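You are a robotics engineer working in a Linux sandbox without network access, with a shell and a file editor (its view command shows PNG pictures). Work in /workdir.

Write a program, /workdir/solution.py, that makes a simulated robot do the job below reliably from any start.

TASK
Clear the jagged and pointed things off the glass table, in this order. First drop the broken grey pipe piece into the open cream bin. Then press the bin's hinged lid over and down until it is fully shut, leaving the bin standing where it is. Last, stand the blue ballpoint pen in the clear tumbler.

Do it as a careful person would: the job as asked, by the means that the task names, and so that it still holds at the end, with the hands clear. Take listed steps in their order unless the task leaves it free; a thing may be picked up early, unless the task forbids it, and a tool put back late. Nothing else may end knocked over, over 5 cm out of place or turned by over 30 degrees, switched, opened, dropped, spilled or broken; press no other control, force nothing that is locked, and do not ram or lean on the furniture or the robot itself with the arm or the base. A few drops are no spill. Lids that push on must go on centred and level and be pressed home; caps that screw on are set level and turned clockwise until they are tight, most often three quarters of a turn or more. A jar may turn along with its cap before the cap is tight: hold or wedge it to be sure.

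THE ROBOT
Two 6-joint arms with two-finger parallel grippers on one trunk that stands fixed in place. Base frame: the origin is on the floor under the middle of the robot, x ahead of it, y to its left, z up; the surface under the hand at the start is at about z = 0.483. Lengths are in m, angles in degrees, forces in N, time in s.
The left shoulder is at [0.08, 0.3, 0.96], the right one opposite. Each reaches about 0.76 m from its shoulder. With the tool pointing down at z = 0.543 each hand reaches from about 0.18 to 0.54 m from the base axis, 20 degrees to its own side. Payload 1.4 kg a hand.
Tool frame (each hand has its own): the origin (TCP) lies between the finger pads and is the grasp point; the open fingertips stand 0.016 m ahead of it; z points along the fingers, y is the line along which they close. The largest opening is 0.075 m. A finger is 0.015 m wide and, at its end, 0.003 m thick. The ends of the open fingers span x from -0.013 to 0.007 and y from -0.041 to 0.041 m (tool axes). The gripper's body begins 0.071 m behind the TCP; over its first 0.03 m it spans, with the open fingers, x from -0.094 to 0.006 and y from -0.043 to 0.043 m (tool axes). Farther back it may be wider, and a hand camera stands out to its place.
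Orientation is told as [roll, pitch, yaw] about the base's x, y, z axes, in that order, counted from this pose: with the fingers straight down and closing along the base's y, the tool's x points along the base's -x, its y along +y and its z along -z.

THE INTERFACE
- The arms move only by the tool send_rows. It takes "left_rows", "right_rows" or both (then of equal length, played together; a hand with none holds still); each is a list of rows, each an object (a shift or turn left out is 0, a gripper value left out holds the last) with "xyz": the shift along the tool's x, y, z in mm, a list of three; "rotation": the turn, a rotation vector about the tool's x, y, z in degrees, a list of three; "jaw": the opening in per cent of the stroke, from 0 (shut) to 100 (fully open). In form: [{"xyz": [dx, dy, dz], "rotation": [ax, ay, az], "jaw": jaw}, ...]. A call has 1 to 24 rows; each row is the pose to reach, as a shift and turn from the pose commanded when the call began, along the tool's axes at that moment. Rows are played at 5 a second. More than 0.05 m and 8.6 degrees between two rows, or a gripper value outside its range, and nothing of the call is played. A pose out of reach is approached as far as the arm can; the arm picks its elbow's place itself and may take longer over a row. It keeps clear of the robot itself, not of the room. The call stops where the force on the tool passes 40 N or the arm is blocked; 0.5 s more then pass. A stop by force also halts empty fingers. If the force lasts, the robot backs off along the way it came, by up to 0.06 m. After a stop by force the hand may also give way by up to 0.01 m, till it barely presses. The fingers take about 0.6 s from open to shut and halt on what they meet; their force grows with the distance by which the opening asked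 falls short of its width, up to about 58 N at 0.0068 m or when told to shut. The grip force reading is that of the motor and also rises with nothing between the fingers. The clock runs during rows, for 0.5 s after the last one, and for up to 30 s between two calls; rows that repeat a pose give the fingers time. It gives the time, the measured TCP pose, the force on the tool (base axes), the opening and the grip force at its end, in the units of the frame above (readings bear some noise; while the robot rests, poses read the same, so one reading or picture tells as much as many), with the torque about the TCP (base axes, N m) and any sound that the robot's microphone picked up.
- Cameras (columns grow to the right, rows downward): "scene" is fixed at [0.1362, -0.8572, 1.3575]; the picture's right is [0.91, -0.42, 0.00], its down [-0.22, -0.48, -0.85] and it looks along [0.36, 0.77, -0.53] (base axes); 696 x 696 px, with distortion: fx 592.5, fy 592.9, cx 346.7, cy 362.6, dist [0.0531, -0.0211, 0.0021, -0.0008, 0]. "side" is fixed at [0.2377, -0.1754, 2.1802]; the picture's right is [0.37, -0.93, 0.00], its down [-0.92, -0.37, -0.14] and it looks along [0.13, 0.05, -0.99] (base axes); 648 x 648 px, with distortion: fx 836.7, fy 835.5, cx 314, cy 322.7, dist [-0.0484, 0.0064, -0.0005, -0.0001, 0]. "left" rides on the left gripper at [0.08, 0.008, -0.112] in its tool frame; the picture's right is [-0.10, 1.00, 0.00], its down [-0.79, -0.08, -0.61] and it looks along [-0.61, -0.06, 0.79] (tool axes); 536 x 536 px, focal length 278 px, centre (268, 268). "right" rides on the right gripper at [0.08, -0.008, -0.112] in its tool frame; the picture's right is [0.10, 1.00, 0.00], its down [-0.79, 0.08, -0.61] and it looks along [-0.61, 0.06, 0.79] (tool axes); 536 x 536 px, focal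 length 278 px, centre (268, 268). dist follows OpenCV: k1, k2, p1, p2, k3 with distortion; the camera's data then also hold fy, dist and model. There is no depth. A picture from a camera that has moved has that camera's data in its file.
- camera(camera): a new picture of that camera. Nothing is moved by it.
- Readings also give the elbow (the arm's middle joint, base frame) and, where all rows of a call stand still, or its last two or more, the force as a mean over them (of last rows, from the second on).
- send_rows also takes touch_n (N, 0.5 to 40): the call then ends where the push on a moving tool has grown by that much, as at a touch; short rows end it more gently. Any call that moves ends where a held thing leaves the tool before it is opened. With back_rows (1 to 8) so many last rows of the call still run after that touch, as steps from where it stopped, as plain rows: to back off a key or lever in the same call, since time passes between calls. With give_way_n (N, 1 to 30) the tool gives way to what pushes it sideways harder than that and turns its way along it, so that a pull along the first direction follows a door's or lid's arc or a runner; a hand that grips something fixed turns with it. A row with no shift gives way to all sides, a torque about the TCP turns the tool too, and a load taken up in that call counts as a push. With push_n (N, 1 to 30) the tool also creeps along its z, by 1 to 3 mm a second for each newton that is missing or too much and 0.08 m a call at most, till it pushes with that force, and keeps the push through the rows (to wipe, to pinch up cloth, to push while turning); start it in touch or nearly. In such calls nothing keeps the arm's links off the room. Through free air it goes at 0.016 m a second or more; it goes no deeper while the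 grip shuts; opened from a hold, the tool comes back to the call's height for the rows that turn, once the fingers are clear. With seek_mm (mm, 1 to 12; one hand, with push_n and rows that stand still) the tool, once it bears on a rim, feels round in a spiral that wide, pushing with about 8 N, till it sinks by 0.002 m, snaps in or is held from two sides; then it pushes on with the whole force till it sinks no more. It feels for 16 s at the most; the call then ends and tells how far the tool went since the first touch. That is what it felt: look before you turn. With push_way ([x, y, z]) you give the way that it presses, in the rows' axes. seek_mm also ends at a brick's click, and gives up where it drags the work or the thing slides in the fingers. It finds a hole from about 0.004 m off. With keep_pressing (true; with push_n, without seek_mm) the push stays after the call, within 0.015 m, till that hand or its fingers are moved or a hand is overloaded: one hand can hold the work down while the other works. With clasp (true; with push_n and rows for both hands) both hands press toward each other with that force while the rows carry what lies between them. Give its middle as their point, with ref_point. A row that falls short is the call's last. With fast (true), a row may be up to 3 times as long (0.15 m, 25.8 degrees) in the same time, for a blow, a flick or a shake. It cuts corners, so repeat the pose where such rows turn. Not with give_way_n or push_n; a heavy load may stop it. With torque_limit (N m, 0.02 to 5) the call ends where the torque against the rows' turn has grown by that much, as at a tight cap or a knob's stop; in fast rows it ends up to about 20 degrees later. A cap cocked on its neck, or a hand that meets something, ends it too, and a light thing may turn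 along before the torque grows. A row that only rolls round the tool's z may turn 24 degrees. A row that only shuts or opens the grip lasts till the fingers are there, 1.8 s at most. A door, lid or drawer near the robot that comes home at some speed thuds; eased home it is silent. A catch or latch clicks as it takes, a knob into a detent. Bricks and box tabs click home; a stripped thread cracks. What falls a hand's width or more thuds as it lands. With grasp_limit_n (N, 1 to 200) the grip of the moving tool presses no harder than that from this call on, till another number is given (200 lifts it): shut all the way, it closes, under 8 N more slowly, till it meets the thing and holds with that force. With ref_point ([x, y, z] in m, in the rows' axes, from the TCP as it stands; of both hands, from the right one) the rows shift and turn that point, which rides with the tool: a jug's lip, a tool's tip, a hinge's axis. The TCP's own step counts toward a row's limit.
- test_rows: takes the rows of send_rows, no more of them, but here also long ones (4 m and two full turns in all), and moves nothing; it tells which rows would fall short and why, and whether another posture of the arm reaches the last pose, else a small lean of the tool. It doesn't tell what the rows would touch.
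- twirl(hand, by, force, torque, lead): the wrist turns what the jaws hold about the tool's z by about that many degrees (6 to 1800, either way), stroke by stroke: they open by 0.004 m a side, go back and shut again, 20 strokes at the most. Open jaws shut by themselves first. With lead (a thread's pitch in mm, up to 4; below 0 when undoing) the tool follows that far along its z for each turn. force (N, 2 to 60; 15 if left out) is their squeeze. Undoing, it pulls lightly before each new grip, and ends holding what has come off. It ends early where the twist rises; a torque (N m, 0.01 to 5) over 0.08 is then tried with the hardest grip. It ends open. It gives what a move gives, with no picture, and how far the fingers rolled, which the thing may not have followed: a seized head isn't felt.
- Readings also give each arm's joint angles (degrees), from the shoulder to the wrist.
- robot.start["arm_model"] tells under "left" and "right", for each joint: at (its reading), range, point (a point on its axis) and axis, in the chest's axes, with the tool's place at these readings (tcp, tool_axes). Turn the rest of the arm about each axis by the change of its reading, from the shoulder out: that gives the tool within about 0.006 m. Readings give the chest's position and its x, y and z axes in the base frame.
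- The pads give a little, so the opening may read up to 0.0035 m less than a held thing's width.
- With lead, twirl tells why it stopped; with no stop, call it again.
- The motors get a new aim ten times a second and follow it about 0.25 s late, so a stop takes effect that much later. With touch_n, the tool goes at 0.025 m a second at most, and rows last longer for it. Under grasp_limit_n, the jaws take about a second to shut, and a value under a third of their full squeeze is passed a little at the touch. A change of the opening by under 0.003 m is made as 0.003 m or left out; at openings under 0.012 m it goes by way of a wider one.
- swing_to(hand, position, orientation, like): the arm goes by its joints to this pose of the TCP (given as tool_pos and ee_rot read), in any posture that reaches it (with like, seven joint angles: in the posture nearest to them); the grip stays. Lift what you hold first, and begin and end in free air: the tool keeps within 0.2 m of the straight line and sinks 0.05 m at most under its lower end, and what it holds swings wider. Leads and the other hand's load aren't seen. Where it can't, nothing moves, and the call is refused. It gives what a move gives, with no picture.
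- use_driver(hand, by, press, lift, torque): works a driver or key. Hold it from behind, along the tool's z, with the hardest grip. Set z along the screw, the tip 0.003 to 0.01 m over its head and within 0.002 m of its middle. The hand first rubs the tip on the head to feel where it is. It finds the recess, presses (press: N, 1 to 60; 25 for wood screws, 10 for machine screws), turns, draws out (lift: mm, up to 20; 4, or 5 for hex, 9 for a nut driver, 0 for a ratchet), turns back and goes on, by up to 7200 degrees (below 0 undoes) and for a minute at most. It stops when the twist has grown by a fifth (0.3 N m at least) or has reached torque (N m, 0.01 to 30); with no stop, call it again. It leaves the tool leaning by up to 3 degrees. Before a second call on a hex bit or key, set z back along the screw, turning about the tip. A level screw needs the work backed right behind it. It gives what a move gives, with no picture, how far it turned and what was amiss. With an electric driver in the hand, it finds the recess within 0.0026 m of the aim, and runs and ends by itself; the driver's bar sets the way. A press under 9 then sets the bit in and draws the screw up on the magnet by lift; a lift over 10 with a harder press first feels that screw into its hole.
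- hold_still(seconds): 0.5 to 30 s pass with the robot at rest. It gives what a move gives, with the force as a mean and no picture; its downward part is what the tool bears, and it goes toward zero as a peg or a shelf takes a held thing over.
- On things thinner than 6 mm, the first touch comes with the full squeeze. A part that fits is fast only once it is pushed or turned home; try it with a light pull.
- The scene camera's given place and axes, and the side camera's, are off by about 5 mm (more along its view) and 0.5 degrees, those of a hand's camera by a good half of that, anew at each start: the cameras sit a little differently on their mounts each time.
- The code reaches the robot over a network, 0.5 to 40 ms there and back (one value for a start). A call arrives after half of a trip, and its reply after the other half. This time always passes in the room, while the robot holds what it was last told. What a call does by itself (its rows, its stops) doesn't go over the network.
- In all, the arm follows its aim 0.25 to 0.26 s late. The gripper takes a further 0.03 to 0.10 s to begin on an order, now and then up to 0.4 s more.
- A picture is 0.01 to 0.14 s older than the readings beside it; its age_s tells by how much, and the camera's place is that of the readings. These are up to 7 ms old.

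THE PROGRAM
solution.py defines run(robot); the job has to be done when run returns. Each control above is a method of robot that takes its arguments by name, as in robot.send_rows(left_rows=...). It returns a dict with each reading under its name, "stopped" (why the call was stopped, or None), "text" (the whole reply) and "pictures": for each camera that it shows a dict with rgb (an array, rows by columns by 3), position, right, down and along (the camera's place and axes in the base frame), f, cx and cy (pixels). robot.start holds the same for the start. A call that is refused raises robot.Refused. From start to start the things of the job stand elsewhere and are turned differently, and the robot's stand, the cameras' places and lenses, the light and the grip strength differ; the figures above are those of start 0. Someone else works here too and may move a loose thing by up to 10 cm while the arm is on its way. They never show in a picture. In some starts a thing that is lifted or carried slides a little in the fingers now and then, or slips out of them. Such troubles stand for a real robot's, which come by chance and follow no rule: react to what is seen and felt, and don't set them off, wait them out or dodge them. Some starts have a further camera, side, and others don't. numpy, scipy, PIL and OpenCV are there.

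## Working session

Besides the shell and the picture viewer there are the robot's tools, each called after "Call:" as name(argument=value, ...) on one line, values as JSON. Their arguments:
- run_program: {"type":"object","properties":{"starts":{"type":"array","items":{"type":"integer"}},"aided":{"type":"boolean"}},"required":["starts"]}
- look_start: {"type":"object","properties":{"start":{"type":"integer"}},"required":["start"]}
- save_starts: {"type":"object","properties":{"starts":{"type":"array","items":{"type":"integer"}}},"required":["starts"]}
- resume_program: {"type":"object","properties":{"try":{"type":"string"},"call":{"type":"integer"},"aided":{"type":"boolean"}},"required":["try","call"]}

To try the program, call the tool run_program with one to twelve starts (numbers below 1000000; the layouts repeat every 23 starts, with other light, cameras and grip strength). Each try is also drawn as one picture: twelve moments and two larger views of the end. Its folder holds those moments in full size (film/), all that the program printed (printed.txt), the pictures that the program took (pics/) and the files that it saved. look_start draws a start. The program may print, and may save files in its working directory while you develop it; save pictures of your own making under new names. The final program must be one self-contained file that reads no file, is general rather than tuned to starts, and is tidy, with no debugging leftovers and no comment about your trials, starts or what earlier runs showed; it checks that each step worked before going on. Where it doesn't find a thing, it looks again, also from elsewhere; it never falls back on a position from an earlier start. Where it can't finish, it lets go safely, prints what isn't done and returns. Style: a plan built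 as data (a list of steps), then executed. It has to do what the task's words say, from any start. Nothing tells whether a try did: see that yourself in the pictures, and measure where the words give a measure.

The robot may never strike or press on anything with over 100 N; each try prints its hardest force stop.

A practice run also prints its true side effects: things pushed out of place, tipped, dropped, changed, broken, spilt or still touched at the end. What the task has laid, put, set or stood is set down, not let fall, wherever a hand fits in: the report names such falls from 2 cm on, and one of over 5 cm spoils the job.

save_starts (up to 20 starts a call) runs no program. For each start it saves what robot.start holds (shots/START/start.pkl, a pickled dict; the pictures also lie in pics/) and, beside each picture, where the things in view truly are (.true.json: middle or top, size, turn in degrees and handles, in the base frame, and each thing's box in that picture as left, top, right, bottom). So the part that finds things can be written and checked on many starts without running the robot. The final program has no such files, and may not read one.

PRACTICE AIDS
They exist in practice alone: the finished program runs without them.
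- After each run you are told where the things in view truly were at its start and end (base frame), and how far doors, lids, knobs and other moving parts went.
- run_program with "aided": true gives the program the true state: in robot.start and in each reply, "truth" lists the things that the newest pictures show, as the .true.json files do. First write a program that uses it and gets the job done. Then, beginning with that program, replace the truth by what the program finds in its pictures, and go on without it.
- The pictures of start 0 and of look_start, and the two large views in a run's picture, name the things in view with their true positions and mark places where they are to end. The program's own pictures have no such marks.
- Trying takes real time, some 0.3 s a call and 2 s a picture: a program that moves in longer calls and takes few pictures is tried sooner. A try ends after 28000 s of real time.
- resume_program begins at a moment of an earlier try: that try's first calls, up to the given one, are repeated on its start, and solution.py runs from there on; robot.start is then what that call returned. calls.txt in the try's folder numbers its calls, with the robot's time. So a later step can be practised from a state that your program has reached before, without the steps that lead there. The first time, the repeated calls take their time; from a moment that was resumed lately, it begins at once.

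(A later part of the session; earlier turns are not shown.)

```bash
cd /workdir && cat src/40_vision.py src/50_shapes.py
```

```text
# ---------------------------------------------------------------- pictures

EDGE_WAYS = 12
CHANCE = 0.3


def ramp(x, zero, one):
    return np.clip((x - zero) / (one - zero), 0, 1).astype(np.float32)


def blur(image, sigma):
    return cv2.GaussianBlur(image, (0, 0), sigma)


class View:
    """An undistorted picture with maps of its edges and colours.

    The doubt tells how far the camera may be from its given place (m) and axes (degrees).
    """

    def __init__(self, picture, doubt):
        self.eye = eye_of(picture)
        self.doubt = doubt
        self.focal = np.array([picture['f'], picture.get('fy', picture['f'])])
        self.centre = np.array([picture['cx'], picture['cy']]) - 0.5
        rgb = np.asarray(picture['rgb'], np.float32)
        if picture.get('dist') is not None:
            lens = np.array([[self.focal[0], 0, self.centre[0]], [0, self.focal[1], self.centre[1]], [0, 0, 1]])
            grid = cv2.initUndistortRectifyMap(lens, np.array(picture['dist'], float), None, lens, rgb.shape[1::-1], cv2.CV_32FC1)
            rgb = cv2.remap(rgb, *grid, cv2.INTER_CUBIC, borderMode=cv2.BORDER_REPLICATE).clip(0, 255)
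        self.rgb = rgb
        self.size = np.array(rgb.shape[1::-1])
        self.clear = np.zeros(rgb.shape[:2], np.uint8)
        self.clear[3:-3, 3:-3] = 1
        red, green, blue = np.moveaxis(np.log(blur(rgb, 0.7) + 15), -1, 0)
        light = (red + green + blue) / 3
        tones = np.stack([light, 1.2 * (red - blue), 1.2 * (green - (red + blue) / 2)], -1)
        self.slope = [cv2.Sobel(tones, cv2.CV_32F, dx, 1 - dx, scale=1 / 8) for dx in (1, 0)]
        gx, gy = self.slope
        self.steep = np.sqrt(dot(gx, gx) + dot(gy, gy))
        self.faint = max(1.6 * float(np.percentile(self.steep, 30)), 0.008)
        bright = light - np.percentile(light, 50)
        grain = np.linalg.norm(np.dstack([g - blur(g, 1.0) for g in self.slope]), axis=-1)
        self.maps = {
            'tinted': np.maximum(ramp(np.abs(red - blue - 0.1), 0.35, 0.6), ramp(red - green, 0.2, 0.35)),
            'rough': ramp(blur(grain, 1.0), 0.5 * self.faint, 2 * self.faint),
            'blue': ramp(blue - np.maximum(red, green), 0.1, 0.4),
            'lilac': ramp((red + blue) / 2 - green, 0.0, 0.06) * ramp(red - blue, 0.3, 0.1),
            'pale': ramp(bright, -0.1, 0.4) * ramp(np.abs(red - blue - 0.15), 0.6, 0.4) * ramp(red - green, 0.3, 0.2),
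            'dark': ramp(bright, -0.1, -0.6) * ramp(np.abs(red - blue), 0.45, 0.25),
        }
        self.stacks = {}

    def settle(self, eye):
        """Takes this as the camera's true place and axes."""
        self.eye, self.doubt = eye, (0.001, 0.2)

    def pixels(self, local):
        return local[..., :2] / np.maximum(local[..., 2:], 1e-3) * self.focal + self.centre

    def project(self, points, eye=None):
        eye = eye or self.eye
        return self.pixels((points - eye.p) @ eye.R)

    def hide(self, points, eye=None):
        """Leaves out the part of the picture that a solid with these corners covers."""
        eye = eye or self.eye
        points = points[(points - eye.p) @ eye.R[:, 2] > 0.01]
        if len(points) > 2:
            corners = np.clip(self.project(points, eye), -9000, 9000).astype(np.int32)
            cv2.fillConvexPoly(self.clear, cv2.convexHull(corners), 0)
            self.stacks.clear()

    def hide_balls(self, centres, radii):
        for local, radius in zip((centres - self.eye.p) @ self.eye.R, radii):
            if local[2] > max(radius, 0.3 * np.linalg.norm(local)):
                cv2.circle(self.clear, self.pixels(local).astype(int).tolist(), int(radius * self.focal[0] / local[2]), 0, -1)
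        self.stacks.clear()

    def sample(self, image, pixels):
        grid = pixels.reshape(len(pixels), -1, 2).astype(np.float32)
        values = cv2.remap(image, grid[..., 0], grid[..., 1], cv2.INTER_LINEAR)
        return values.reshape(pixels.shape[:-1] + image.shape[2:])

    def edges_across(self, pixels, normals, reach):
        """Offsets along the normals, and for each pixel and offset how surely an edge runs across there."""
        offsets = np.arange(-reach - 0.5, reach + 0.75, 0.5)
        places = pixels[:, None] + offsets[:, None] * normals[:, None]
        gx, gy = (self.sample(g, places) for g in self.slope)
        nx, ny = normals[:, 0, None, None], normals[:, 1, None, None]
        across, along = np.linalg.norm(gx * nx + gy * ny, axis=-1), np.linalg.norm(gy * nx - gx * ny, axis=-1)
        peak = (across[:, 1:-1] >= across[:, 2:]) & (across[:, 1:-1] > across[:, :-2])
        sure = ramp(across, 0.7 * self.faint, 2.5 * self.faint) * ramp(along / (across + 1e-6), 0.7, 0.3)
        return offsets[1:-1], (sure * self.sample(self.clear, places))[:, 1:-1] * peak

    def stack(self, slop):
        """Edge maps for each direction, widened by the slop in pixels, and the colour maps behind them."""
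        slop = max(1, round(slop))
        if slop not in self.stacks:
            gx, gy = self.slope
            way = 0.5 * np.arctan2(2 * dot(gx, gy), dot(gx, gx) - dot(gy, gy))
            sure = ramp(self.steep, 0.7 * self.faint, 2.5 * self.faint) * self.clear
            sure *= ramp(self.steep / (cv2.dilate(self.steep, np.ones((3, 3))) + 1e-6), 0.6, 0.9)
            disc = cv2.getStructuringElement(cv2.MORPH_ELLIPSE, (2 * slop + 1,) * 2)
            layers = []
            for k in range(EDGE_WAYS):
                near = blur(sure * ramp(np.cos(2 * (way - np.pi * k / EDGE_WAYS)), 0.75, 0.93), 0.8)
                near = blur(cv2.dilate(np.minimum(1.6 * near, 1), disc), 0.5 * slop)
                layers.append(near - 0.5 * cv2.blur(near, (10 * slop + 1,) * 2) - 0.5 * CHANCE)
            self.stacks[slop] = np.stack(layers + [blur(m, 0.4 * slop) for m in self.maps.values()]) * self.clear
        return self.stacks[slop]


@dataclass
class Sighting:
    """A thing as found in a picture, with the place of the camera that fits it."""
    score: float
    pose: Pose
    eye: Pose


def edge_pixels(shape, view, pose, eye):
    points, tangents = shape.outline(pose.inverse().place(eye.p))
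    pixels = view.project(pose.place(points), eye)
    along = view.project(pose.place(points + 1e-4 * tangents), eye) - pixels
    along /= np.linalg.norm(along, axis=1, keepdims=True) + 1e-9
    return points, pixels, along[:, ::-1] * [-1, 1]


def rate(shape, view, pose, eye):
    """How well the picture bears the shape out at this pose: about 0 by chance, 1 at best."""
    _, pixels, normals = edge_pixels(shape, view, pose, eye)
    blurred = max(1.0, shape.blur * view.focal[0] / np.linalg.norm(pose.p - eye.p))
    offsets, sure = view.edges_across(pixels, normals, math.ceil(2 * blurred))
    found = (sure * ramp(np.abs(offsets), 2 * blurred, blurred)).max(1)
    score = shape.edge_weight * np.mean((found - CHANCE) * view.sample(view.clear, pixels))
    for name, weight, points in shape.patches(pose.inverse().place(eye.p)):
        pixels = view.project(pose.place(points), eye)
        score += weight * np.mean(view.sample(view.maps[name], pixels) * view.sample(view.clear, pixels))
    return float(score)


ON_TABLE = np.array([0.05, 0.05, 0, 0, 0, 30])


def fit(shape, view, pose, eye=None, slop=0.005, give=ON_TABLE, axes=np.eye(3)):
    """Draws the shape's outline onto the picture's edges.

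    The give tells how far the thing may shift along the axes and turn about them; the camera gives by its doubt.
    """
    eye = eye or view.eye
    spread = np.r_[give, [view.doubt[0]] * 3, [view.doubt[1]] * 3]
    x = np.r_[np.zeros(6), eye.p - view.eye.p, turn_of(eye.R @ view.eye.R.T)] / np.maximum(spread, 1e-9)

    def moved(x):
        d = x * spread
        return (Pose(pose.p + axes @ d[:3], turn(axes @ d[3:6]) @ pose.R),
                Pose(view.eye.p + d[6:9], turn(d[9:]) @ view.eye.R))

    widest = max(1.5, slop * view.focal[0] / np.linalg.norm(pose.p - eye.p))
    for sigma in np.geomspace(widest, 1.0, 10):
        thing, camera = moved(x)
        points, pixels, normals = edge_pixels(shape, view, thing, camera)
        offsets, sure = view.edges_across(pixels, normals, math.ceil(2.5 * sigma))
        sure = sure * np.exp(-0.5 * (offsets / sigma) ** 2)
        miss = sure @ offsets / (sure.sum(1) + 1e-9)
        weight = sure.sum(1) / (sure.sum(1) + 0.3) * 40 / len(points) / (0.5 + 0.3 * sigma ** 2)
        placed = thing.place(points)
        local = (placed - camera.p) @ camera.R
        pull = normals * view.focal / np.maximum(local[:, 2:], 0.01)
        pull = np.c_[pull, -dot(pull, local[:, :2]) / np.maximum(local[:, 2], 0.01)] @ camera.R.T
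        slopes = np.c_[pull @ axes, np.radians(np.cross(placed - thing.p, pull)) @ axes,
                       -pull, -np.radians(np.cross(placed - camera.p, pull))] * spread
        x = x + np.linalg.solve(slopes.T @ (slopes * weight[:, None]) + np.eye(12), slopes.T @ (weight * miss) - x)
    thing, camera = moved(x)
    return Sighting(rate(shape, view, thing, camera) - 0.004 * x[6:] @ x[6:], thing, camera)


def rough_scores(shape, view, eye, stack, pose, shifts):
    """The shape's scores in the view's stack of maps, at this pose shifted by each of the shifts."""
    points, _, normals = edge_pixels(shape, view, pose, eye)
    ways = np.round(np.arctan2(normals[:, 1], normals[:, 0]) * EDGE_WAYS / np.pi).astype(int) % EDGE_WAYS
    parts = [(ways[::2], shape.edge_weight, points[::2])]
    parts += [(np.full(len(p), EDGE_WAYS + list(view.maps).index(name)), weight, p)
              for name, weight, p in shape.patches(pose.inverse().place(eye.p))]
    layers, weights, points = (np.concatenate(c) for c in zip(*[(n, np.full(len(p), w / len(p)), p) for n, w, p in parts]))
    local = ((pose.place(points) - eye.p) @ eye.R)[None] + (shifts @ eye.R)[:, None]
    at = np.clip(view.pixels(local) + 0.5, 0, view.size - 1).astype(np.int32)
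    return stack[layers, at[..., 1], at[..., 0]] @ weights


def search(shape, view, low, high, rests, eye=None, keep=10, give=ON_TABLE):
    """The best sightings of the shape in any of the rest poses, shifted level by between low and high."""
    eye = eye or view.eye
    step = shape.step
    distance = np.linalg.norm(np.r_[np.add(low, high) / 2, 0] + rests[0].p - eye.p)
    stack = view.stack(0.7 * step * view.focal[0] / distance)
    tile = step * max(4, round(0.12 * distance / step))
    rough = []
    for corner in itertools.product(*(np.arange(a, b + step / 2, tile) for a, b in zip(low, high))):
        spots = np.array([(x, y, 0) for x in np.arange(corner[0], min(corner[0] + tile, high[0] + step) - 1e-6, step)
                          for y in np.arange(corner[1], min(corner[1] + tile, high[1] + step) - 1e-6, step)])
        centre = spots.mean(0)
        seen = view.project(spots + rests[0].p, eye)
        if not ((seen > -20) & (seen < view.size + 20)).all(1).any():
            continue
        for rest in rests:
            scores = rough_scores(shape, view, eye, stack, rest.shifted(centre), spots - centre)
            rough += [(scores[k], rest.shifted(spots[k])) for k in np.argsort(-scores)[:4]]
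    picked = []
    for _, pose in sorted(rough, key=lambda r: -r[0]):
        if not any(pose.near(other, 2.5 * step, 20) for other in picked):
            picked.append(pose)
            if len(picked) == keep:
                break
    return sorted((fit(shape, view, pose, eye, step, give) for pose in picked), key=lambda s: -s.score)


def best_shifts(shape, views, poses, step, count):
    """The poses, each shifted by up to count steps to where the views bear it out best; the best come first."""
    shifts = step * np.column_stack(combinations(*[np.arange(-count, count + 1)] * 3))
    stacks = [view.stack(0.7 * step * view.focal[0] / np.linalg.norm(poses[0].p - view.eye.p)) for view in views]
    scores = [sum(rough_scores(shape, view, view.eye, stack, pose, shifts) for view, stack in zip(views, stacks)) for pose in poses]
    return [poses[k].shifted(shifts[scores[k].argmax()]) for k in np.argsort([-s.max() for s in scores])]


def triangulate(shape, views, rests, reach):
    """Finds a rod within reach of one of the rests, in views from known places. Gives its two ends and each view's score.

    Each view is matched on its own and counts only across its line of sight, so that small errors of their places do no harm.
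    """
    def matched(view, pose):
        for step, angle in ((0.003, 4), (0.002, 2.5), (0.001, 1.5)):
            turns = turn(np.column_stack(combinations([0], [-angle, 0, angle], [-angle, 0, angle])))
            pose = best_shifts(shape, [view], [Pose(pose.p, pose.R @ R) for R in turns], step, 2)[0]
        return Sighting(rate(shape, view, pose, view.eye), pose, view.eye)

    leads = best_shifts(shape, views, rests, reach / 8, 8)[:3]
    lead, seen = max(((lead, [matched(view, lead) for view in views]) for lead in leads), key=lambda o: sum(s.score for s in o[1]))
    ends = []
    for end in np.outer([-1, 1], [shape.half_length, 0, 0]):
        points = [s.pose.place(end) for s in seen] + [lead.place(end)]
        rays = [unit(point - s.eye.p) for point, s in zip(points, seen)]
        weights = [(np.eye(3) - np.outer(ray, ray)) * ramp(s.score, 0.2, 0.6) for ray, s in zip(rays, seen)] + [0.04 * np.eye(3)]
        ends.append(np.linalg.solve(sum(weights), sum(w @ point for w, point in zip(weights, points))))
    DBG_SEEN(views, seen)
    return np.array(ends), [s.score for s in seen]


def agreed(shape, sightings, strictness=1):
    """The pose that the views, each with its list of sightings, bear out best together, or None."""
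    best, place = strictness * shape.enough, None
    for lead in itertools.chain(*sightings):
        alike = [[s for s in seen if s.score > shape.chance and s.pose.near(lead.pose, 0.045, 17)] for seen in sightings]
        backers = [max(seen, key=lambda s: s.score) for seen in alike if seen]
        merit = sum(s.score - shape.chance for s in backers)
        if merit > best:
            rays = np.array([s.eye.p - s.pose.p for s in backers])
            weights = (rays[:, 2] / dot(rays, rays)) ** 2
            axes = max(backers, key=lambda s: s.score).pose.R
            best, place = merit, Pose(np.average([s.pose.p for s in backers], 0, weights), axes)
    return place


# ---------------------------------------------------------------- the things' shapes
# A shape gives, in its own frame and for an eye there, its outline (points and tangents)
# and its patches (a colour map, the weight that it has, and points).
# It also tells the poses that it may rest in, the step of a search for it, the score that chance
# gives, by how much sightings have to beat that, and the score that will do from close by.


def lying(height, yaw_step, tilts=((0, 0, 0),)):
    return [Pose((TABLE + height) * UP, turn(yaw * UP) @ turn(tilt)) for tilt in tilts for yaw in range(0, 360, yaw_step)]


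def ring(radius, z, angles):
    out = heading(angles)
    return radius * out + z * UP, np.cross(UP, out)


def stroke(a, b, n):
    return np.linspace(a, b, 2 * n + 1)[1::2], np.tile(unit(np.subtract(b, a)), (n, 1))


def joined(parts):
    return tuple(np.vstack(column) for column in zip(*parts))


def facing(eye, radius):
    """The bearing of the eye from an upright cylinder's axis, and half the angle of wall that it sees."""
    return bearing(eye), math.degrees(math.acos(min(1.0, radius / math.hypot(eye[0], eye[1]))))


def flanks(eye, low, high, n):
    """The two outlines of an upright cone between two (radius, height) pairs."""
    radius = low[0] + (high[0] - low[0]) * (eye[2] - low[1]) / (high[1] - low[1])
    toward, half = facing(eye, abs(radius))
    if half < 20:
        return []
    return [stroke(*(r * heading(toward + side * half) + z * UP for r, z in (low, high)), n) for side in (-1, 1)]


class Pipe:
    """An arch of pipe wall round the y axis; one broken end runs out into a spike.

    It rests on its two long edges or, upset, on its round back or its blunt end.
    """
    radius, wall, thinnest = 0.0338, 0.003, 0.0015
    blunt = np.array([(-38, -12), (3, -22), (52, -32), (105, -40), (135, -39.5), (178, -30), (218, -16)]) / [1, 1000]
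    jagged = np.array([(-38, 43), (5, 117), (36.5, 35), (56, 28), (91, 21), (108, 23), (124, 19.5), (143, 22.5),
                       (173, 23.5), (218, 39)]) / [1, 1000]
    balls = np.array([(0, -0.008, 0.003, 0.044), (0, 0.015, 0, 0.044), (0.031, 0.06, 0, 0.022), (0.033, 0.097, 0.002, 0.02)])
    name, rests = 'pipe piece', lying(0.021, 9)
    upsets = lying(radius, 9, [(0, roll, 0) for roll in (120, 135, 153, 174)]) + lying(0.023, 12, [(63, 7, 0)])
    edge_weight, blur, step, chance, enough, close_by = 1.4, 0.0008, 0.005, 0.25, 0.2, 0.22

    def __init__(self):
        loop = np.vstack([self.blunt[:1], self.jagged, self.blunt[::-1]])
        length = np.r_[0, np.cumsum(np.linalg.norm(np.diff(loop, axis=0) * [math.radians(self.radius), 1], axis=1))]
        marks = np.arange(0.002, length[-1], 0.004)
        angle, y = (np.interp([marks, marks + 1e-5], length, column) for column in loop.T)
        self.border, self.border_normal = self.surface(angle[0], y[0])
        self.border_tangent = unit(self.surface(angle[1], y[1])[0] - self.border)
        self.cut_normal = np.cross(self.border_tangent, self.border_normal)
        angle, y = (g.ravel() for g in np.meshgrid(np.arange(-25, 215, 15.0), np.arange(-0.035, 0.11, 0.01)))
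        self.skin, self.skin_normal = (a[self.covers(angle, y, 0.005)] for a in self.surface(angle, y))

    def surface(self, angle, y):
        normal = heading(angle)[:, [0, 2, 1]]
        return self.radius * normal + np.outer(y, [0, 1, 0]), normal

    def covers(self, angle, y, inset=0.0):
        angle = (angle + 90) % 360 - 90
        return ((y > np.interp(angle, *self.blunt.T, left=1, right=1) + inset)
                & (y < np.interp(angle, *self.jagged.T) - inset * np.where(y > 0.04, 4, 1)))

    def shown(self, points, normals, eye):
        ray = eye - points
        far = -2 * self.radius * dot(normals, ray) / (ray[:, 0] ** 2 + ray[:, 2] ** 2)
        exits = points + far[:, None] * ray
        through = far * np.linalg.norm(ray, axis=1) > 0.002
        return ~(through & self.covers(np.degrees(np.arctan2(exits[:, 2], exits[:, 0])), exits[:, 1], -0.001))

    def outline(self, eye):
        ray = eye - self.border
        inner = dot(self.cut_normal, ray) * dot(self.border_normal, ray) > 0
        points = self.border - self.wall * self.border_normal * inner[:, None]
        shown = self.shown(self.border, self.border_normal, eye)
        toward, half = facing(eye[[0, 2]], self.radius)
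        y = np.tile(np.arange(-0.04, 0.11, 0.004), 2)
        angle = toward + np.repeat([-half, half], len(y) // 2)
        sides = self.surface(angle, y)[0][self.covers(angle, y)]
        return joined([(points[shown], self.border_tangent[shown]), (sides, np.tile([0, 1.0, 0], (len(sides), 1)))])

    def patches(self, eye):
        square_on = dot(self.skin_normal, unit(eye - self.skin))
        broad = np.argsort(-square_on + 10 * np.maximum(self.skin[:, 1] - 0.03, 0))[:24]
        return [('tinted', -1.0, self.skin[::2]), ('rough', -0.5, self.skin[broad])]

    def solid(self, pose):
        return balls(pose.place(self.balls[:, :3]), self.balls[:, 3])

    def holds(self):
        """Pairs of points to shut the fingers on, the opening for them and how much worse they hold.

        They are the wall's two faces, opposite sides of the arch, and its two ends.
        """
        angle, y = combinations(np.arange(-30.0, 201, 10), [0, 0.01, 0.054, 0.062, 0.07])
        outside, outward = self.surface(angle, y)
        whole = self.covers(angle, y, 0.004)
        yield outside[whole], (outside - self.wall * outward)[whole], 0.04, 0
        for span, worse in ((180, 0), (160, 0.01)):
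            both = whole & self.covers(angle + span, y, 0.004)
            yield outside[both], self.surface(angle + span, y)[0][both], STROKE, worse
        angle = np.arange(80.0, 211, 10)
        yield *(self.surface(angle, np.interp(angle, *end.T))[0] for end in (self.blunt, self.jagged)), STROKE, 0.025


class Pen:
    """A capped pen along the x axis, its point at the plus end."""
    half_length, cap_radius, barrel_radius, thinnest = 0.07, 0.0047, 0.004, 0.003
    balls = np.array([(x, 0, 0, 0.01) for x in np.linspace(-0.062, 0.062, 7)])
    name, rests, upsets = 'pen', lying(cap_radius, 6), []
    edge_weight, blur, step, chance, enough, close_by = 0.4, 0.0008, 0.004, 0.55, 0.15, 0.6

    @staticmethod
    def sideways(eye):
        return unit(np.cross([1.0, 0, 0], eye))

    @staticmethod
    def spots(first, last, n):
        return stroke([first, 0, 0], [last, 0, 0], n)[0]

    def outline(self, eye):
        side = self.sideways(eye)

        def at(x, r):
            return np.array([x, 0, 0]) + r * side

        parts = [stroke(at(x, -0.004), at(x, 0.004), 4) for x in (-0.07, -0.061, -0.029, -0.012)]
        for s in (-1, 1):
            parts += [stroke(at(-0.066, s * self.cap_radius), at(-0.013, s * self.cap_radius), 12),
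                      stroke(at(-0.011, s * self.barrel_radius), at(0.055, s * self.barrel_radius), 14),
                      stroke(at(0.056, s * self.barrel_radius), at(0.07, s * 0.001), 5)]
        return joined(parts)

    def patches(self, eye):
        around = [self.spots(-0.07, 0.07, 8) + s * 0.014 * self.sideways(eye) for s in (-1, 1)]
        around = np.vstack(around + [self.spots(-0.085, -0.077, 2), self.spots(-0.005, 0.02, 3)])
        return [('blue', 0.2, self.spots(-0.069, -0.062, 2)), ('blue', 0.3, self.spots(-0.027, -0.014, 4)),
                ('pale', 0.12, self.spots(-0.057, -0.033, 5)), ('lilac', 0.1, self.spots(-0.008, 0.055, 8)),
                ('blue', -0.6, around)]

    def solid(self, pose):
        return cylinder(pose.p, pose.R[:, 0], self.cap_radius, self.half_length)


class HeldPen(Pen):
    """The pen between fingers, which hide the middle of its cap, as its clip may."""

    def patches(self, eye):
        around = np.vstack([self.spots(-0.07, 0.07, 8) + s * 0.014 * self.sideways(eye) for s in (-1, 1)])
        return [('blue', 0.25, self.spots(-0.0695, -0.062, 3)), ('blue', 0.25, self.spots(-0.028, -0.0125, 5)),
                ('blue', -0.25, self.spots(-0.079, -0.071, 3)), ('blue', -0.25, self.spots(-0.011, -0.002, 3)),
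                ('lilac', 0.1, self.spots(-0.008, 0.06, 8)), ('blue', -0.4, around)]


class Tumbler:
    """A clear glass that stands on its origin."""
    radius, foot_radius, height, floor = 0.039, 0.033, 0.092, 0.012
    name, rests, upsets = 'tumbler', lying(0, 360), []
    edge_weight, blur, step, chance, enough, close_by = 1.4, 0.0012, 0.005, 0.18, 0.15, 0.23

    def outline(self, eye):
        toward, half = facing(eye, self.foot_radius)
        parts = [ring(self.radius - 0.001, self.height - 0.001, np.arange(0, 360, 4.5)),
                 ring(self.foot_radius - 0.003, self.floor, np.arange(0, 360, 15.0))]
        if half > 20:
            parts.append(ring(self.foot_radius, 0.001, toward + np.linspace(-half, half, 16)))
        return joined(parts + flanks(eye, (self.foot_radius, 0.0), (self.radius, self.height), 12))

    def patches(self, eye):
        return []

    def solid(self, pose):
        return cylinder(pose.p + self.height / 2 * UP, UP, self.radius, self.height / 2)


class StoodPen(Pen):
    """The pen as it leans across the tumbler, on either end; the glass dulls it."""
    chance = 0.35

    def __init__(self):
        self.rests = []
        for toward, lean, end in itertools.product(range(0, 360, 15), (27, 35), (-1, 1)):
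            shaft = unit(heading(toward) * math.tan(math.radians(lean)) + UP)
            foot = (TABLE + Tumbler.floor) * UP - 0.025 * heading(toward)
            self.rests.append(Pose(foot + self.half_length * shaft, axes_from(heading(toward + 90), end * shaft)[:, [2, 0, 1]]))


class Drum:
    """The bin's body: a cream wall with a dark rim and foot."""
    radius, height = 0.125, 0.345
    name, rests = 'bin', lying(0, 360)
    edge_weight, blur, step, chance, enough = 0.7, 0.0015, 0.008, 0.2, 0.17

    def outline(self, eye):
        toward, half = facing(eye, self.radius)
        near = toward + np.linspace(-half, half, 24)
        parts = [ring(self.radius - 0.003, self.height, np.arange(0, 360, 5.0))]
        if half > 20:
            parts += [ring(self.radius - 0.003, z, near) for z in (0.025, self.height - 0.013)]
        return joined(parts + flanks(eye, (self.radius - 0.003, 0.03), (self.radius - 0.003, self.height - 0.02), 20))

    def patches(self, eye):
        toward, half = facing(eye, self.radius)
        wall = np.vstack([ring(self.radius, z, toward + np.linspace(-0.8, 0.8, 7) * half)[0] for z in (0.07, 0.15, 0.23, 0.3)])
        mouth = np.vstack([ring(r, self.height, np.arange(0, 360, 30.0))[0] for r in (0.05, 0.1)])
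        return [('pale', 0.25, wall), ('dark', 0.25, mouth), ('rough', -0.3, wall)]


class Lid:
    """The bin's lid, with its origin on the hinge, x toward its free edge and z out of its top."""
    radius, skirt, crown = 0.125, 0.012, 0.028
    middle = np.array([0.126, 0, 0])
    edge_weight, blur = 0.8, 0.002

    def outline(self, eye):
        angles = np.arange(0, 360, 4.0)
        points, tangents = ring(self.radius, 0.0, angles)
        skirt_seen = dot(heading(angles), eye - self.middle - points) > 0
        return points + self.middle + np.outer(skirt_seen == (eye[2] < 0), self.skirt * UP), tangents

    def patches(self, eye):
        face = self.middle + np.vstack([ring(r, 0.006, np.arange(0, 360, 20.0))[0] for r in (0.05, 0.1)])
        return [('pale', 0.45, face), ('rough', -0.3, face)]


PIPE, TUMBLER, DRUM, LID = Pipe(), Tumbler(), Drum(), Lid()
PEN, HELD_PEN, STOOD_PEN = Pen(), HeldPen(), StoodPen()
```

```bash
cd /workdir && cat src/60_bin.py src/70_plans.py
```

```text
# ---------------------------------------------------------------- the bin

LID_OPEN = 94.0


@dataclass
class Bin:
    """The bin's foot, the bearing of its pedal side and the angle of its lid."""
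    foot: np.ndarray
    front: float
    lid: float = LID_OPEN

    @property
    def rim(self):
        return self.foot + DRUM.height * UP

    def lid_pose(self, angle):
        ahead = heading(self.front)
        hinge = np.cross(UP, ahead)
        return Pose(self.rim - DRUM.radius * ahead + 0.004 * UP, turn(-angle * hinge) @ axes_from(hinge, UP))

    def body(self):
        ahead = heading(self.front)
        return [cylinder((self.foot + self.rim) / 2, UP, DRUM.radius + 0.002, DRUM.height / 2 + 0.003),
                box(self.foot + 0.15 * ahead + 0.025 * UP, [0.032, 0.045, 0.025], axes_from(np.cross(UP, ahead), UP))]

    def cover(self, angle):
        lid = self.lid_pose(angle)
        return [cylinder(lid.place(LID.middle + 0.014 * UP), lid.R[:, 2], LID.radius + 0.003, 0.016),
                box(lid.place([0.26, 0, 0.003]), [0.018, 0.045, 0.008], lid.R)]

    def hulls(self):
        around = np.arange(0, 360, 15.0)
        return [self.foot + np.vstack([ring(DRUM.radius, z, around)[0] for z in np.linspace(0, DRUM.height, 8)]),
                self.lid_pose(self.lid).place(LID.middle + ring(LID.radius, 0.01, around)[0])]


def lid_scores(bins, views):
    """For bins that stand at one place: how well the views bear out the lid of each."""
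    eyes = [fit(DRUM, view, Pose(bins[0].foot, np.eye(3)), slop=0.015, give=np.zeros(6)).eye for view in views]
    give = np.array([0.003, 0.003, 0.002, 0.5, 0.5, 0.5])
    return [sum(fit(LID, view, b.lid_pose(b.lid), eye, 0.006, give).score for view, eye in zip(views, eyes)) for b in bins]


# ---------------------------------------------------------------- choosing tool poses
# Each chooser tries a family of tracks and gives the best one as (merit, ...). A merit below zero can't be run.

NEARBY = 0.10
ROOMY = 0.012
PEN_OPENING = 0.03
SURROUNDINGS = [box([-0.05, -0.8, 0.3], [0.25, 0.45, 0.35]), box([0.6, -1.0, 0.3], [0.6, 0.5, 0.3]),
                box([0.5, 0.77, 0.3], [0.6, 0.5, 0.32]), box([1.18, 0, 0.3], [0.5, 0.8, 0.45])]


@dataclass
class Grasp:
    """The tool's pose in the thing's frame, the opening that it comes with, and the thing's pose in the tool frame once held."""
    tool: Pose
    opening: float
    held: Pose


def tracks(p, axes, *shifts):
    """Tracks that keep their axes and visit each place shifted by each of the shifts."""
    return np.stack([p + s for s in shifts], 1), np.repeat(axes[:, None], len(shifts), 1)


def easiest(ease, liking):
    """The index of the best track and its merit. Liking, which is at most zero, only ranks those that can be run."""
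    merit = np.where(ease > TIGHTEST, np.maximum(ease + 2 * np.minimum(ease, ROOMY) + liking + 0.02, 1e-4), ease - TIGHTEST - 1e-4)
    return np.argmax(merit), merit.max()


def load_balls(shape, held):
    return np.c_[held.place(shape.balls[:, :3]), shape.balls[:, 3]]


def pick_axes(closing, lean):
    """Tool axes that point down as nearly as the closing line lets them, then lean about that line."""
    z = unit(closing * closing[:, 2:] - UP)
    return axes_from(closing, z) @ turn(np.outer(lean, [0, 1, 0]))


def pick_ease(room, p, axes, opening):
    z = axes[:, :, 2]
    space = replace(room, hand=hand_balls(opening), free_of_table=range(FINGER_BALLS))
    return space.ease(*tracks(p, axes, -NEARBY * z, -0.5 * NEARBY * z, 0, 0.06 * UP))


def pipe_grasp(room, pipe):
    """The best of the pipe's holds whose closing line lies about level."""
    options = [(-1, None)]
    skin = pipe.place(np.vstack([PIPE.border, PIPE.skin]))
    for first, second, opening, worse in PIPE.holds():
        across = unit(first - second) @ pipe.R.T
        pair, flip, lean = combinations(np.flatnonzero(np.abs(across[:, 2]) < 0.4), [-1, 1], [-35, -25, -15, 0, 15, 25, 35])
        if not len(pair):
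            continue
        middle = (first + second)[pair] / 2
        p, axes = pipe.place(middle), pick_axes(across[pair] * flip[:, None], lean)
        cant = np.abs(axes[:, 2, 1])
        lowest = p[:, 2] + FINGERTIP * axes[:, 2, 2] - 0.01 * np.abs(axes[:, 2, 0]) - opening / 2 * cant
        p -= axes[:, :, 2] * np.maximum(TABLE + 0.005 - lowest, 0)[:, None]
        local = (skin - p[:, None]) @ axes
        play = np.min([hand_distance(local + back * UP, opening).min(1) for back in (0, 0.015, 0.03, 0.05)], 0)
        liking = 1.5 * np.minimum(play - 0.012, 0) - 0.0001 * np.abs(lean) - 0.01 * cant - 0.05 * np.abs(middle[:, 1]) - worse
        k, merit = easiest(np.where(play > 0.002, pick_ease(room, p, axes, opening), -1), liking)
        tool = pipe.inverse() @ Pose(p[k], axes[k])
        options.append((merit, Grasp(tool, opening, tool.inverse())))
    return max(options, key=lambda o: o[0])


def drop_pose(room, bin_, held):
    """A tool pose that has the pipe, held so, over the middle of the bin's mouth."""
    toward, tilt, spin = combinations(np.arange(0, 360, 45.0), [0, 15, 30, 45], np.arange(0, 360, 20.0))
    axes = turn(np.cross(heading(toward), UP) * tilt[:, None]) @ turn(np.outer(spin, UP)) @ TOOL_DOWN
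    lowest = (held.place(PIPE.balls[:, :3]) @ axes[:, 2].T - PIPE.balls[:, 3:]).min(0)
    p = bin_.rim - axes @ held.place([0.008, 0.03, 0])
    p[:, 2] = bin_.rim[2] + 0.025 - lowest
    space = replace(room, hand=np.vstack([hand_balls(STROKE), load_balls(PIPE, held)]))
    k, merit = easiest(space.ease(*tracks(p, axes, 0)), -0.0002 * tilt)
    return merit, Pose(p[k], axes[k])


def lid_stroke(room, bin_, first, last):
    """Poses in which the shut fingertips ride on the lid's top from one angle to the other."""
    out, aside, dip, skew, share, roll = combinations([0.15, 0.18, 0.21], [-0.05, 0, 0.05], [25, 35, 50, 70],
                                                      np.arange(0, 360, 15.0), [0, 0.5, 1], np.arange(-90, 91, 30))
    middle = (first + last) / 2
    lid = bin_.lid_pose(middle)
    pointing = (heading(skew) * np.cos(np.radians(dip))[:, None] - np.outer(np.sin(np.radians(dip)), UP)) @ lid.R.T

    def poses(angle, k):
        tip = bin_.lid_pose(angle).place(np.c_[out[k], aside[k], np.full(len(k), LID.crown)])
        z = dot(turn(np.outer(share[k] * (middle - angle), lid.R[:, 1])), pointing[k, None])
        return tip - FINGERTIP * z, axes_from(np.cross(UP, tip - room.linkage.foot), z) @ turn(np.outer(roll[k], UP))

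    able, ease = np.arange(len(out)), np.ones(len(out))
    for angle in np.linspace(first, last, 5):
        space = replace(room, solids=room.solids + bin_.body() + bin_.cover(angle), hand=hand_balls(0)[FINGER_BALLS + 4:])
        ease = np.minimum(ease, space.ease(*tracks(*poses(angle, able), 0)))
        able, ease = able[ease > TIGHTEST], ease[ease > TIGHTEST]
        if not len(able):
            return -1, None
    k, merit = easiest(ease, (0.0001 * (dip - 70) + 0.05 * (out - 0.21) - 0.05 * np.abs(aside))[able])
    angles = np.linspace(first, last, int(first - last) // 2 + 2)
    return merit, [Pose(*(a[0] for a in poses(angle, able[[k]]))) for angle in angles]


def lower_end(held):
    """The end of the held pen that is to go down: +1 for its point, -1 for its cap."""
    return -np.sign(held.inverse().p[0])


def insertion(room, tumbler, held, like=None):
    """Tool poses that have the pen, held so, over the tumbler, halfway in and standing in it, and one that backs away.

    Axes near the ones given as like are preferred.
    """
    toward, lean, spin = combinations(np.arange(0, 360, 15.0), [0, 8, 16, 23, 29], np.arange(-60, 61, 20.0))
    shaft = -lower_end(held) * held.R[:, 0]
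    axes = (axes_from(np.cross(UP, heading(toward)), heading(toward) * np.tan(np.radians(lean))[:, None] + UP)
            @ turn(np.outer(spin, UP)) @ axes_from(np.cross(shaft, UP), shaft).T)
    change = 0
    if like is not None:
        axes = np.vstack([axes, turn(np.column_stack(combinations(*[[-6.0, 0, 6]] * 3))) @ like])
        change = np.linalg.norm(turn_of(axes @ like.T), axis=1)
    upward = axes @ shaft
    lean = np.degrees(np.arccos(np.minimum(upward[:, 2], 1)))
    tip = tumbler.p + (TUMBLER.floor - 0.002) * UP - 0.45 * (TUMBLER.height - TUMBLER.floor) * (upward / upward[:, 2:] - UP)
    p = tip - axes @ (held.p - PEN.half_length * shaft)
    entry = tumbler.p + (TUMBLER.height + 0.04) * UP - tip
    track, track_axes = tracks(p, axes, entry, 0.35 * entry, 0, 0.06 * UP - 0.05 * axes[:, :, 2])
    space = replace(room, solids=room.solids + [TUMBLER.solid(tumbler)], hand=hand_balls(0.03)[4:])
    ease = np.where(lean < 33, space.ease(track, track_axes), -1)
    k, merit = easiest(ease, -0.000015 * lean ** 2 - 0.003 * np.abs(axes[:, 2, 1]) - 0.0005 * change)
    return merit, [Pose(place, axes[k]) for place in track[k]]


def pen_grasps(room, pen, skew):
    """Grips near either end of the pen, with their merits. Fingers that come askew swing the pen into line as they shut."""
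    cant, opening = np.arange(-20.0, 21, 5), PEN_OPENING + 0.0002 * abs(skew)
    line = turn(skew * UP) @ pen.R
    for along, flip, lean in itertools.product([-0.046, 0.04], [-1, 1], range(-40, 41, 8)):
        grip = pen.place([along, 0, 0])
        lined_up = Pose(grip - along * line[:, 0], line)
        if skew and min(solid(lined_up.place(PEN.balls[:, :3])).min() for solid in room.solids) < 0.02:
            continue
        closing = np.outer(flip * np.cos(np.radians(cant)), line[:, 1]) + np.outer(np.sin(np.radians(cant)), UP)
        axes = pick_axes(closing, np.full(len(cant), lean))
        p = grip - axes @ [0, 0, FINGERTIP - 0.003]
        liking = -0.00005 * cant ** 2 - 0.008 * (along > 0) - 0.0001 * abs(lean) - 0.0005 * max(-8 - lean, 0)
        k, merit = easiest(pick_ease(room, p, axes, opening), liking)
        if merit > 0:
            tool = Pose(p[k], axes[k])
            yield merit, Grasp(pen.inverse() @ tool, opening, tool.inverse() @ lined_up)


def pen_grasp(room, pen, tumbler):
    """A grip from which the pen can be stood in the tumbler; failing that, any: it can then be laid down at a handier spot."""
    options = [(-1, None)]
    beside = replace(room, solids=room.solids + [TUMBLER.solid(tumbler)])
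    for skew in (0, -20, 20, -35, 35):
        if skew == 0 or max(merit for merit, _ in options) < 0.06:
            for merit, grasp in pen_grasps(beside, pen, skew):
                standing = insertion(room, tumbler, grasp.held)[0]
                merit = merit + 0.8 * min(standing, 0.069) if standing > 0 else 0.1 * merit
                options.append((merit * (1 - abs(skew) / 80), grasp))
    return max(options, key=lambda o: o[0])


def first_look(room, grasp_pose, opening):
    """A pose some way short of the grasp, shifted aside where that gives more room."""
    shifts = np.vstack([np.zeros(3), 0.03 * heading(np.arange(0, 360, 45.0)) + 0.01 * UP])
    near = grasp_pose.backed(NEARBY)
    ease = replace(room, hand=hand_balls(opening)).ease(*tracks(near.p + shifts, np.tile(near.R, (len(shifts), 1, 1)), 0))
    return near.shifted(shifts[easiest(ease, -0.1 * np.linalg.norm(shifts, axis=1))[0]])


def free_spot(room, source, load):
    """A tool pose that lays the load down as it lay with the tool at the source, at a roomy spot of the table."""
    x, y, spin = combinations(np.arange(0.3, 0.43, 0.04), np.arange(-0.2, 0.13, 0.04), np.arange(0, 360, 30.0))
    axes = turn(np.outer(spin, UP)) @ source.R
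    middle = axes @ load[:, :3].mean(0)
    p = np.c_[x - middle[:, 0], y - middle[:, 1], np.full(len(x), source.p[2] + 0.002)]
    laid = p[:, None] + load[:, :3] @ axes.transpose(0, 2, 1)
    around = np.min([(solid(laid) - load[:, 3]).min(1) for solid in room.solids], 0)
    ease = np.minimum(pick_ease(room, p, axes, 0.04), around)
    k, merit = easiest(ease, 0.2 * np.minimum(around - 0.1, 0))
    return merit, Pose(p[k], axes[k])


def viewpoint(room, mount, targets, distance, wishes, glass=()):
    """A tool pose whose camera has the targets in free view beside the fingers, from about that far.

    Each wish is a line and the least and greatest angle that the line of sight should make with it.
    The glass solids are in the way of the arm, but not of the view.
    """
    toward, dip, far, roll = combinations(np.arange(0, 360, 15.0), np.arange(10, 90, 12.0), distance * np.array([1, 1.25, 1.5]),
                                          np.arange(0, 360, 30.0))
    ray = heading(toward) * np.cos(np.radians(dip))[:, None] - np.outer(np.sin(np.radians(dip)), UP)
    eye = np.mean(targets, 0) - ray * far[:, None]
    camera = axes_from(np.cross(UP, ray), ray) @ turn(np.outer(roll, UP)) @ turn([-24, 0, 0])
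    axes = camera @ mount.R.T
    p = eye - axes @ mount.p
    ease = replace(room, solids=[*room.solids, *glass]).ease(*tracks(p, axes, 0)) - 0.008
    able = ease > TIGHTEST
    lines = np.linspace(eye[able, None], targets, 9)[1:-2]
    blocked = np.zeros(len(eye))
    blocked[able] = np.clip(0.02 - np.min([solid(lines).min(0) for solid in room.solids], 0), 0, 0.04).sum(1)
    x, y, z = np.moveaxis((targets - eye[:, None]) @ camera, -1, 0)
    fingers = np.interp(np.abs(x / z), [0.08, 0.14, 0.4, 0.9], [0.1, -0.27, -0.27, 0.15])
    outside = np.maximum.reduce([np.abs(x / z) - 0.85, -y / z - 0.85, y / z - fingers, 0 * z]).sum(1)
    askew = 0
    for line, least, greatest in wishes:
        angle = np.degrees(np.arccos(np.minimum(np.abs(ray @ line), 1)))
        askew = askew + (angle - np.clip(angle, least, greatest)) ** 2
    k, merit = easiest(ease, -0.3 * blocked - 0.02 * outside - 0.04 * (far - distance) - 0.000012 * askew)
    return merit, Pose(p[k], axes[k])
```

```bash
cd /workdir && sed -n 1,290p src/80_job.py
```

```text
# ---------------------------------------------------------------- the job

FIXED_DOUBT, HAND_DOUBT = (0.004, 0.4), (0.008, 3.5)
WORK_AREA = (0.16, -0.42), (0.62, 0.28)
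BIN_AREA = (0.3, -0.55), (0.8, 0.3)
OVERVIEWS = [[(0.34, -0.25), (0.34, 0.1)], [(0.46, -0.08), (0.46, 0.2)], [(0.23, -0.3), (0.23, 0.1)],
             [(0.2, 0.12), (0.55, 0.12)], [(0.2, -0.35), (0.4, -0.35)], [(0.56, -0.08), (0.56, 0.15)]]
IN_A_GLASS = np.array([0.02, 0.02, 0.004, 8, 8, 8])
ARM_ERROR = 0.045
LID_SHUT = 6


def best(options, complaint):
    """The option with the highest merit, without that merit."""
    merit, *choice = max(options, key=lambda option: option[0])
    DBG('best', merit, complaint)
    if merit < 0:
        raise Trouble(complaint)
    return choice


@dataclass
class Load:
    """What a hand holds: the thing's pose in the tool frame, how it lay, and how often work with it went wrong."""
    arm: Arm
    shape: object
    held: Pose
    lay: Pose
    setbacks: int = 0


class Job:
    """What is known of the table, and the skills that the plan calls on."""

    def __init__(self, robot):
        self.robot = robot
        self.fixed = [name for name in robot.start['pictures'] if name not in ('left', 'right')]
        self.arms = [Arm(robot, side, self.fixed) for side in ('left', 'right')]
        self.bin = None
        self.places, self.doubted = {}, {}
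        self.load = None
        self.left_at = {}
        self.thud = self.lid_pressed = False

    def other(self, arm):
        return next(a for a in self.arms if a is not arm)

    # ---- moving

    def room(self, arm, ignore=(), alone=False):
        """The arm's space. Alone, it takes the other arm to be at rest."""
        other = self.other(arm)
        solids = SURROUNDINGS + [balls(*other.balls(other.rest if alone else None))]
        if self.bin and DRUM not in ignore:
            solids += self.bin.body() + self.bin.cover(self.bin.lid)
        solids += [shape.solid(pose) for shape, pose in self.places.items() if shape not in ignore]
        return Space(arm.linkage, solids, arm.shape(), arm.shunned)

    def travel(self, arm, posture):
        if np.abs(posture - arm.posture).max() > 3:
            way = self.room(arm).path(arm.posture, posture)
            if way is None:
                raise Trouble(f'the {arm.side} arm has no free way')
            arm.follow(way)

    def go(self, arm, pose):
        self.travel(arm, arm.linkage.postures([pose])[0])

    def park(self, arm):
        self.travel(arm, arm.rest)

    def clear_hands(self):
        """Parks the empty hands; what is held stays over the table."""
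        for arm in sorted(self.arms, key=lambda a: -a.moved_at):
            if not (self.load and self.load.arm is arm):
                self.park(arm)

    # ---- looking

    def view(self, camera):
        """A new picture, with what the robot covers left out."""
        reply = self.robot.camera(camera=camera)
        DBG_TRUTH(reply)
        view = View(reply['pictures'][camera], FIXED_DOUBT if camera in self.fixed else HAND_DOUBT)
        for arm in self.arms:
            if arm.side == camera:
                for corners in hand_hulls(arm.opening):
                    view.hide(arm.pose.place(corners))
            elif camera in self.fixed:
                view.hide_balls(*arm.balls())
        return view

    def find_bin(self, views):
        foot = agreed(DRUM, [search(DRUM, view, *BIN_AREA, DRUM.rests) for view in views])
        if foot and self.bin and self.bin.lid < LID_OPEN:
            self.bin = replace(self.bin, foot=foot.p)
        elif foot:
            fronts = np.arange(0, 360, 4.0)
            scores = lid_scores([Bin(foot.p, front) for front in fronts], views)
            if max(scores) > 0.3:
                self.bin = Bin(foot.p, fronts[np.argmax(scores)])
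            DBG('bin', foot.p, fronts[np.argmax(scores)], max(scores), DBG_ERR(DRUM, foot))

    def find(self, shape, views):
        seen = [search(shape, view, *WORK_AREA, shape.rests) for view in views]
        if shape.upsets and not agreed(shape, seen, strictness=2):
            seen = [one + search(shape, view, *WORK_AREA, shape.upsets) for one, view in zip(seen, views)]
        place = agreed(shape, seen)
        DBG('find', shape.name, place and place.p, place and DBG_ERR(shape, place))
        if place:
            self.places[shape] = place
        return place

    def glance(self, shapes):
        """Finds the bin and the things with the fixed cameras. Gives the things that they miss."""
        views = [self.view(camera) for camera in self.fixed]
        self.find_bin(views)
        if not self.bin:
            return shapes
        for view, corners in itertools.product(views, self.bin.hulls()):
            view.hide(corners)
        return [shape for shape in shapes if not self.find(shape, views)]

    def seek(self, *wanted):
        """Looks for the things, if need be with the arms aside. Gives those that don't turn up.

        A hand's camera looks over the table for those that are missing, or that seem to lie where a close look missed them.
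        """
        missing = self.glance(wanted)
        if not self.bin:
            for arm in self.arms:
                arm.follow([arm.posture, np.r_[arm.posture[0], arm.rest[1:]], arm.rest])
        elif missing:
            self.clear_hands()
        missing = missing and self.glance(missing)
        if not self.bin:
            raise Trouble('the bin is not in sight')
        doubted, self.doubted = self.doubted, {}
        unsure = [s for s in wanted if s in missing or s in doubted and self.places[s].near(doubted[s], 0.02, 15)]
        for strip in OVERVIEWS:
            if unsure:
                view = self.view(self.look_from_above(strip).side)
                unsure = [shape for shape in unsure if not self.find(shape, [view])]
        return [shape for shape in missing if shape in unsure]

    def survey(self, shape):
        """Finds the bin, the tumbler and the thing."""
        missing = self.seek(TUMBLER, shape)
        if missing:
            raise Trouble(' and '.join(f'the {thing.name}' for thing in missing) + ' could not be found')

    def look_from_above(self, spots):
        """Brings the hand that suits best to where it has these spots of the table in view. Gives its arm."""
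        targets = np.array([(x, y, TABLE) for x, y in spots])
        pose, arm = best([(*viewpoint(self.room(arm, alone=True), arm.mount, targets, 0.34, [(UP, 0, 10)]), arm)
                          for arm in self.arms], 'no hand can look there')
        self.park(self.other(arm))
        arm.grip(STROKE)
        self.go(arm, pose)
        return arm

    def look_closely(self, arm, shape, view):
        """Finds the thing near its known place in the arm's view and learns the arm's bias from it. Gives the true eye."""
        last = self.places[shape]
        eye = arm.true_pose @ arm.mount
        rests = [rest for rest in shape.rests + shape.upsets if rest.near(last, 9, 20)]
        seen = search(shape, view, last.p[:2] - ARM_ERROR, last.p[:2] + ARM_ERROR, rests, eye)
        DBG('close', shape.name, np.array([s.score for s in seen[:4]]))
        if not seen or seen[0].score < shape.close_by or not seen[0].pose.near(last, ARM_ERROR, 20):
            self.doubted[shape] = last
            raise Trouble(f'the {shape.name} is no longer where it was seen')
        DBG_DRAW(shape, view, seen[0])
        self.places[shape] = Pose(last.p, seen[0].pose.R)
        eye = seen[0].eye.shifted(last.p - seen[0].pose.p)
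        arm.note_eye(eye)
        DBG('  moved', 1000 * (seen[0].pose.p - last.p), 'bias', 1000 * arm.bias.p, turn_of(arm.bias.R), DBG_ERR(shape, seen[0].pose))
        return eye

    # ---- taking and leaving things

    def approach(self, shape, choose):
        """Brings the hand that suits best, guided by its camera, to just short of its grasp."""
        grasp, arm = best([(*choose(arm), arm) for arm in self.arms], f'no hand can get at the {shape.name}')
        DBG('grasp', arm.side, grasp.tool.p, grasp.opening, (self.places[shape] @ grasp.tool).R[:, 2], arm.linkage.postures([self.places[shape] @ grasp.tool]))
        self.park(self.other(arm))
        arm.grip(grasp.opening)
        self.go(arm, first_look(self.room(arm), self.places[shape] @ grasp.tool, grasp.opening))
        arm.way_out = arm.told
        for back in (0.07, 0.04, 0.015):
            self.look_closely(arm, shape, self.view(arm.side))
            arm.reach((self.places[shape] @ grasp.tool).backed(back))
        return arm, grasp

    def lift(self, arm, shape, grasp):
        """Shuts the fingers on the thing and lifts it."""
        arm.grip(0)
        self.load = Load(arm, shape, grasp.held, arm.pose @ grasp.held)
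        self.check_grip()
        arm.load = load_balls(shape, self.load.held)
        self.places.pop(shape)
        arm.withdraw(arm.pose.shifted(0.06 * UP))
        arm.way_out = None
        self.check_grip()
        DBG_SNAP(self, arm.side)

    def check_grip(self):
        if self.load.arm.opening < self.load.shape.thinnest:
            raise Trouble(f'the {self.load.shape.name} is not between the fingers')

    def let_go(self, opening):
        load, self.load = self.load, None
        self.left_at[load.shape] = (load.arm.true_pose @ load.held).p
        load.arm.load = load.arm.load[:0]
        load.arm.grip(opening)

    def lay_down(self):
        """Lays what is held at a roomy spot of the table, or else back where it lay."""
        arm, held = self.load.arm, self.load.held
        self.park(self.other(arm))
        self.glance([TUMBLER])
        source = self.load.lay @ held.inverse()
        merit, pose = free_spot(self.room(arm), source, load_balls(self.load.shape, held))
        pose = pose if merit > 0 else source
        self.go(arm, pose.shifted(0.06 * UP))
        arm.way_out = arm.told
        arm.line(pose.shifted(0.01 * UP), 0.01)
        arm.press(-UP, 2)
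        self.let_go(0.04)
        self.back_out()

    def back_out(self):
        for arm in self.arms:
            way_out, arm.way_out = arm.way_out, None
            if way_out:
                arm.withdraw(way_out)

    def recover(self):
        """Takes the hands out of the way after a setback. What is held is laid down at its second one, to be taken anew."""
        for arm in self.arms:
            if np.abs(arm.posture - arm.rest).max() > 10:
                arm.shunned.append(arm.posture)
        if self.load and self.load.arm.opening < self.load.shape.thinnest:
            self.let_go(0.04)
        self.back_out()
        if self.load:
            self.load.setbacks += 1
            if self.load.setbacks > 1:
                self.lay_down()
        self.clear_hands()

    def wind_up(self):
        if self.load:
            self.lay_down()
        self.clear_hands()

    # ---- the pipe piece

    def take_pipe(self):
        def choose(arm):
            room = self.room(arm, [PIPE], alone=True)
            merit, grasp = pipe_grasp(room, self.places[PIPE])
            return (merit if merit < 0 else min(merit, 1.2 * drop_pose(room, self.bin, grasp.held)[0])), grasp

        if self.load:
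            return
        self.survey(PIPE)
        arm, grasp = self.approach(PIPE, choose)
        arm.line(arm.told.backed(-0.015), 0.006)
        DBG_SNAP(self, arm.side)
        self.lift(arm, PIPE, grasp)

    def drop_pipe(self):
        arm, aimed_at = self.load.arm, np.zeros(3)
        for _ in range(3):
            self.glance([])
            if np.linalg.norm(self.bin.foot - aimed_at) < 0.025:
                self.check_grip()
                self.let_go(STROKE)
                self.thud = 'thud' in arm.reply['text']
                DBG_SNAP(self, arm.side)
                return
            aimed_at = self.bin.foot
            self.go(arm, *best([drop_pose(self.room(arm), self.bin, self.load.held)], 'the pipe piece cannot be brought over the bin'))
            DBG_SNAP(self, arm.side)
        raise Trouble('the bin does not keep its place')

    def left_over(self, shape, place, radius):
        """Whether the thing was within that radius of the place, seen from above, when it last left the fingers."""
        return not self.load and shape in self.left_at and np.linalg.norm((self.left_at[shape] - place)[:2]) < radius
```

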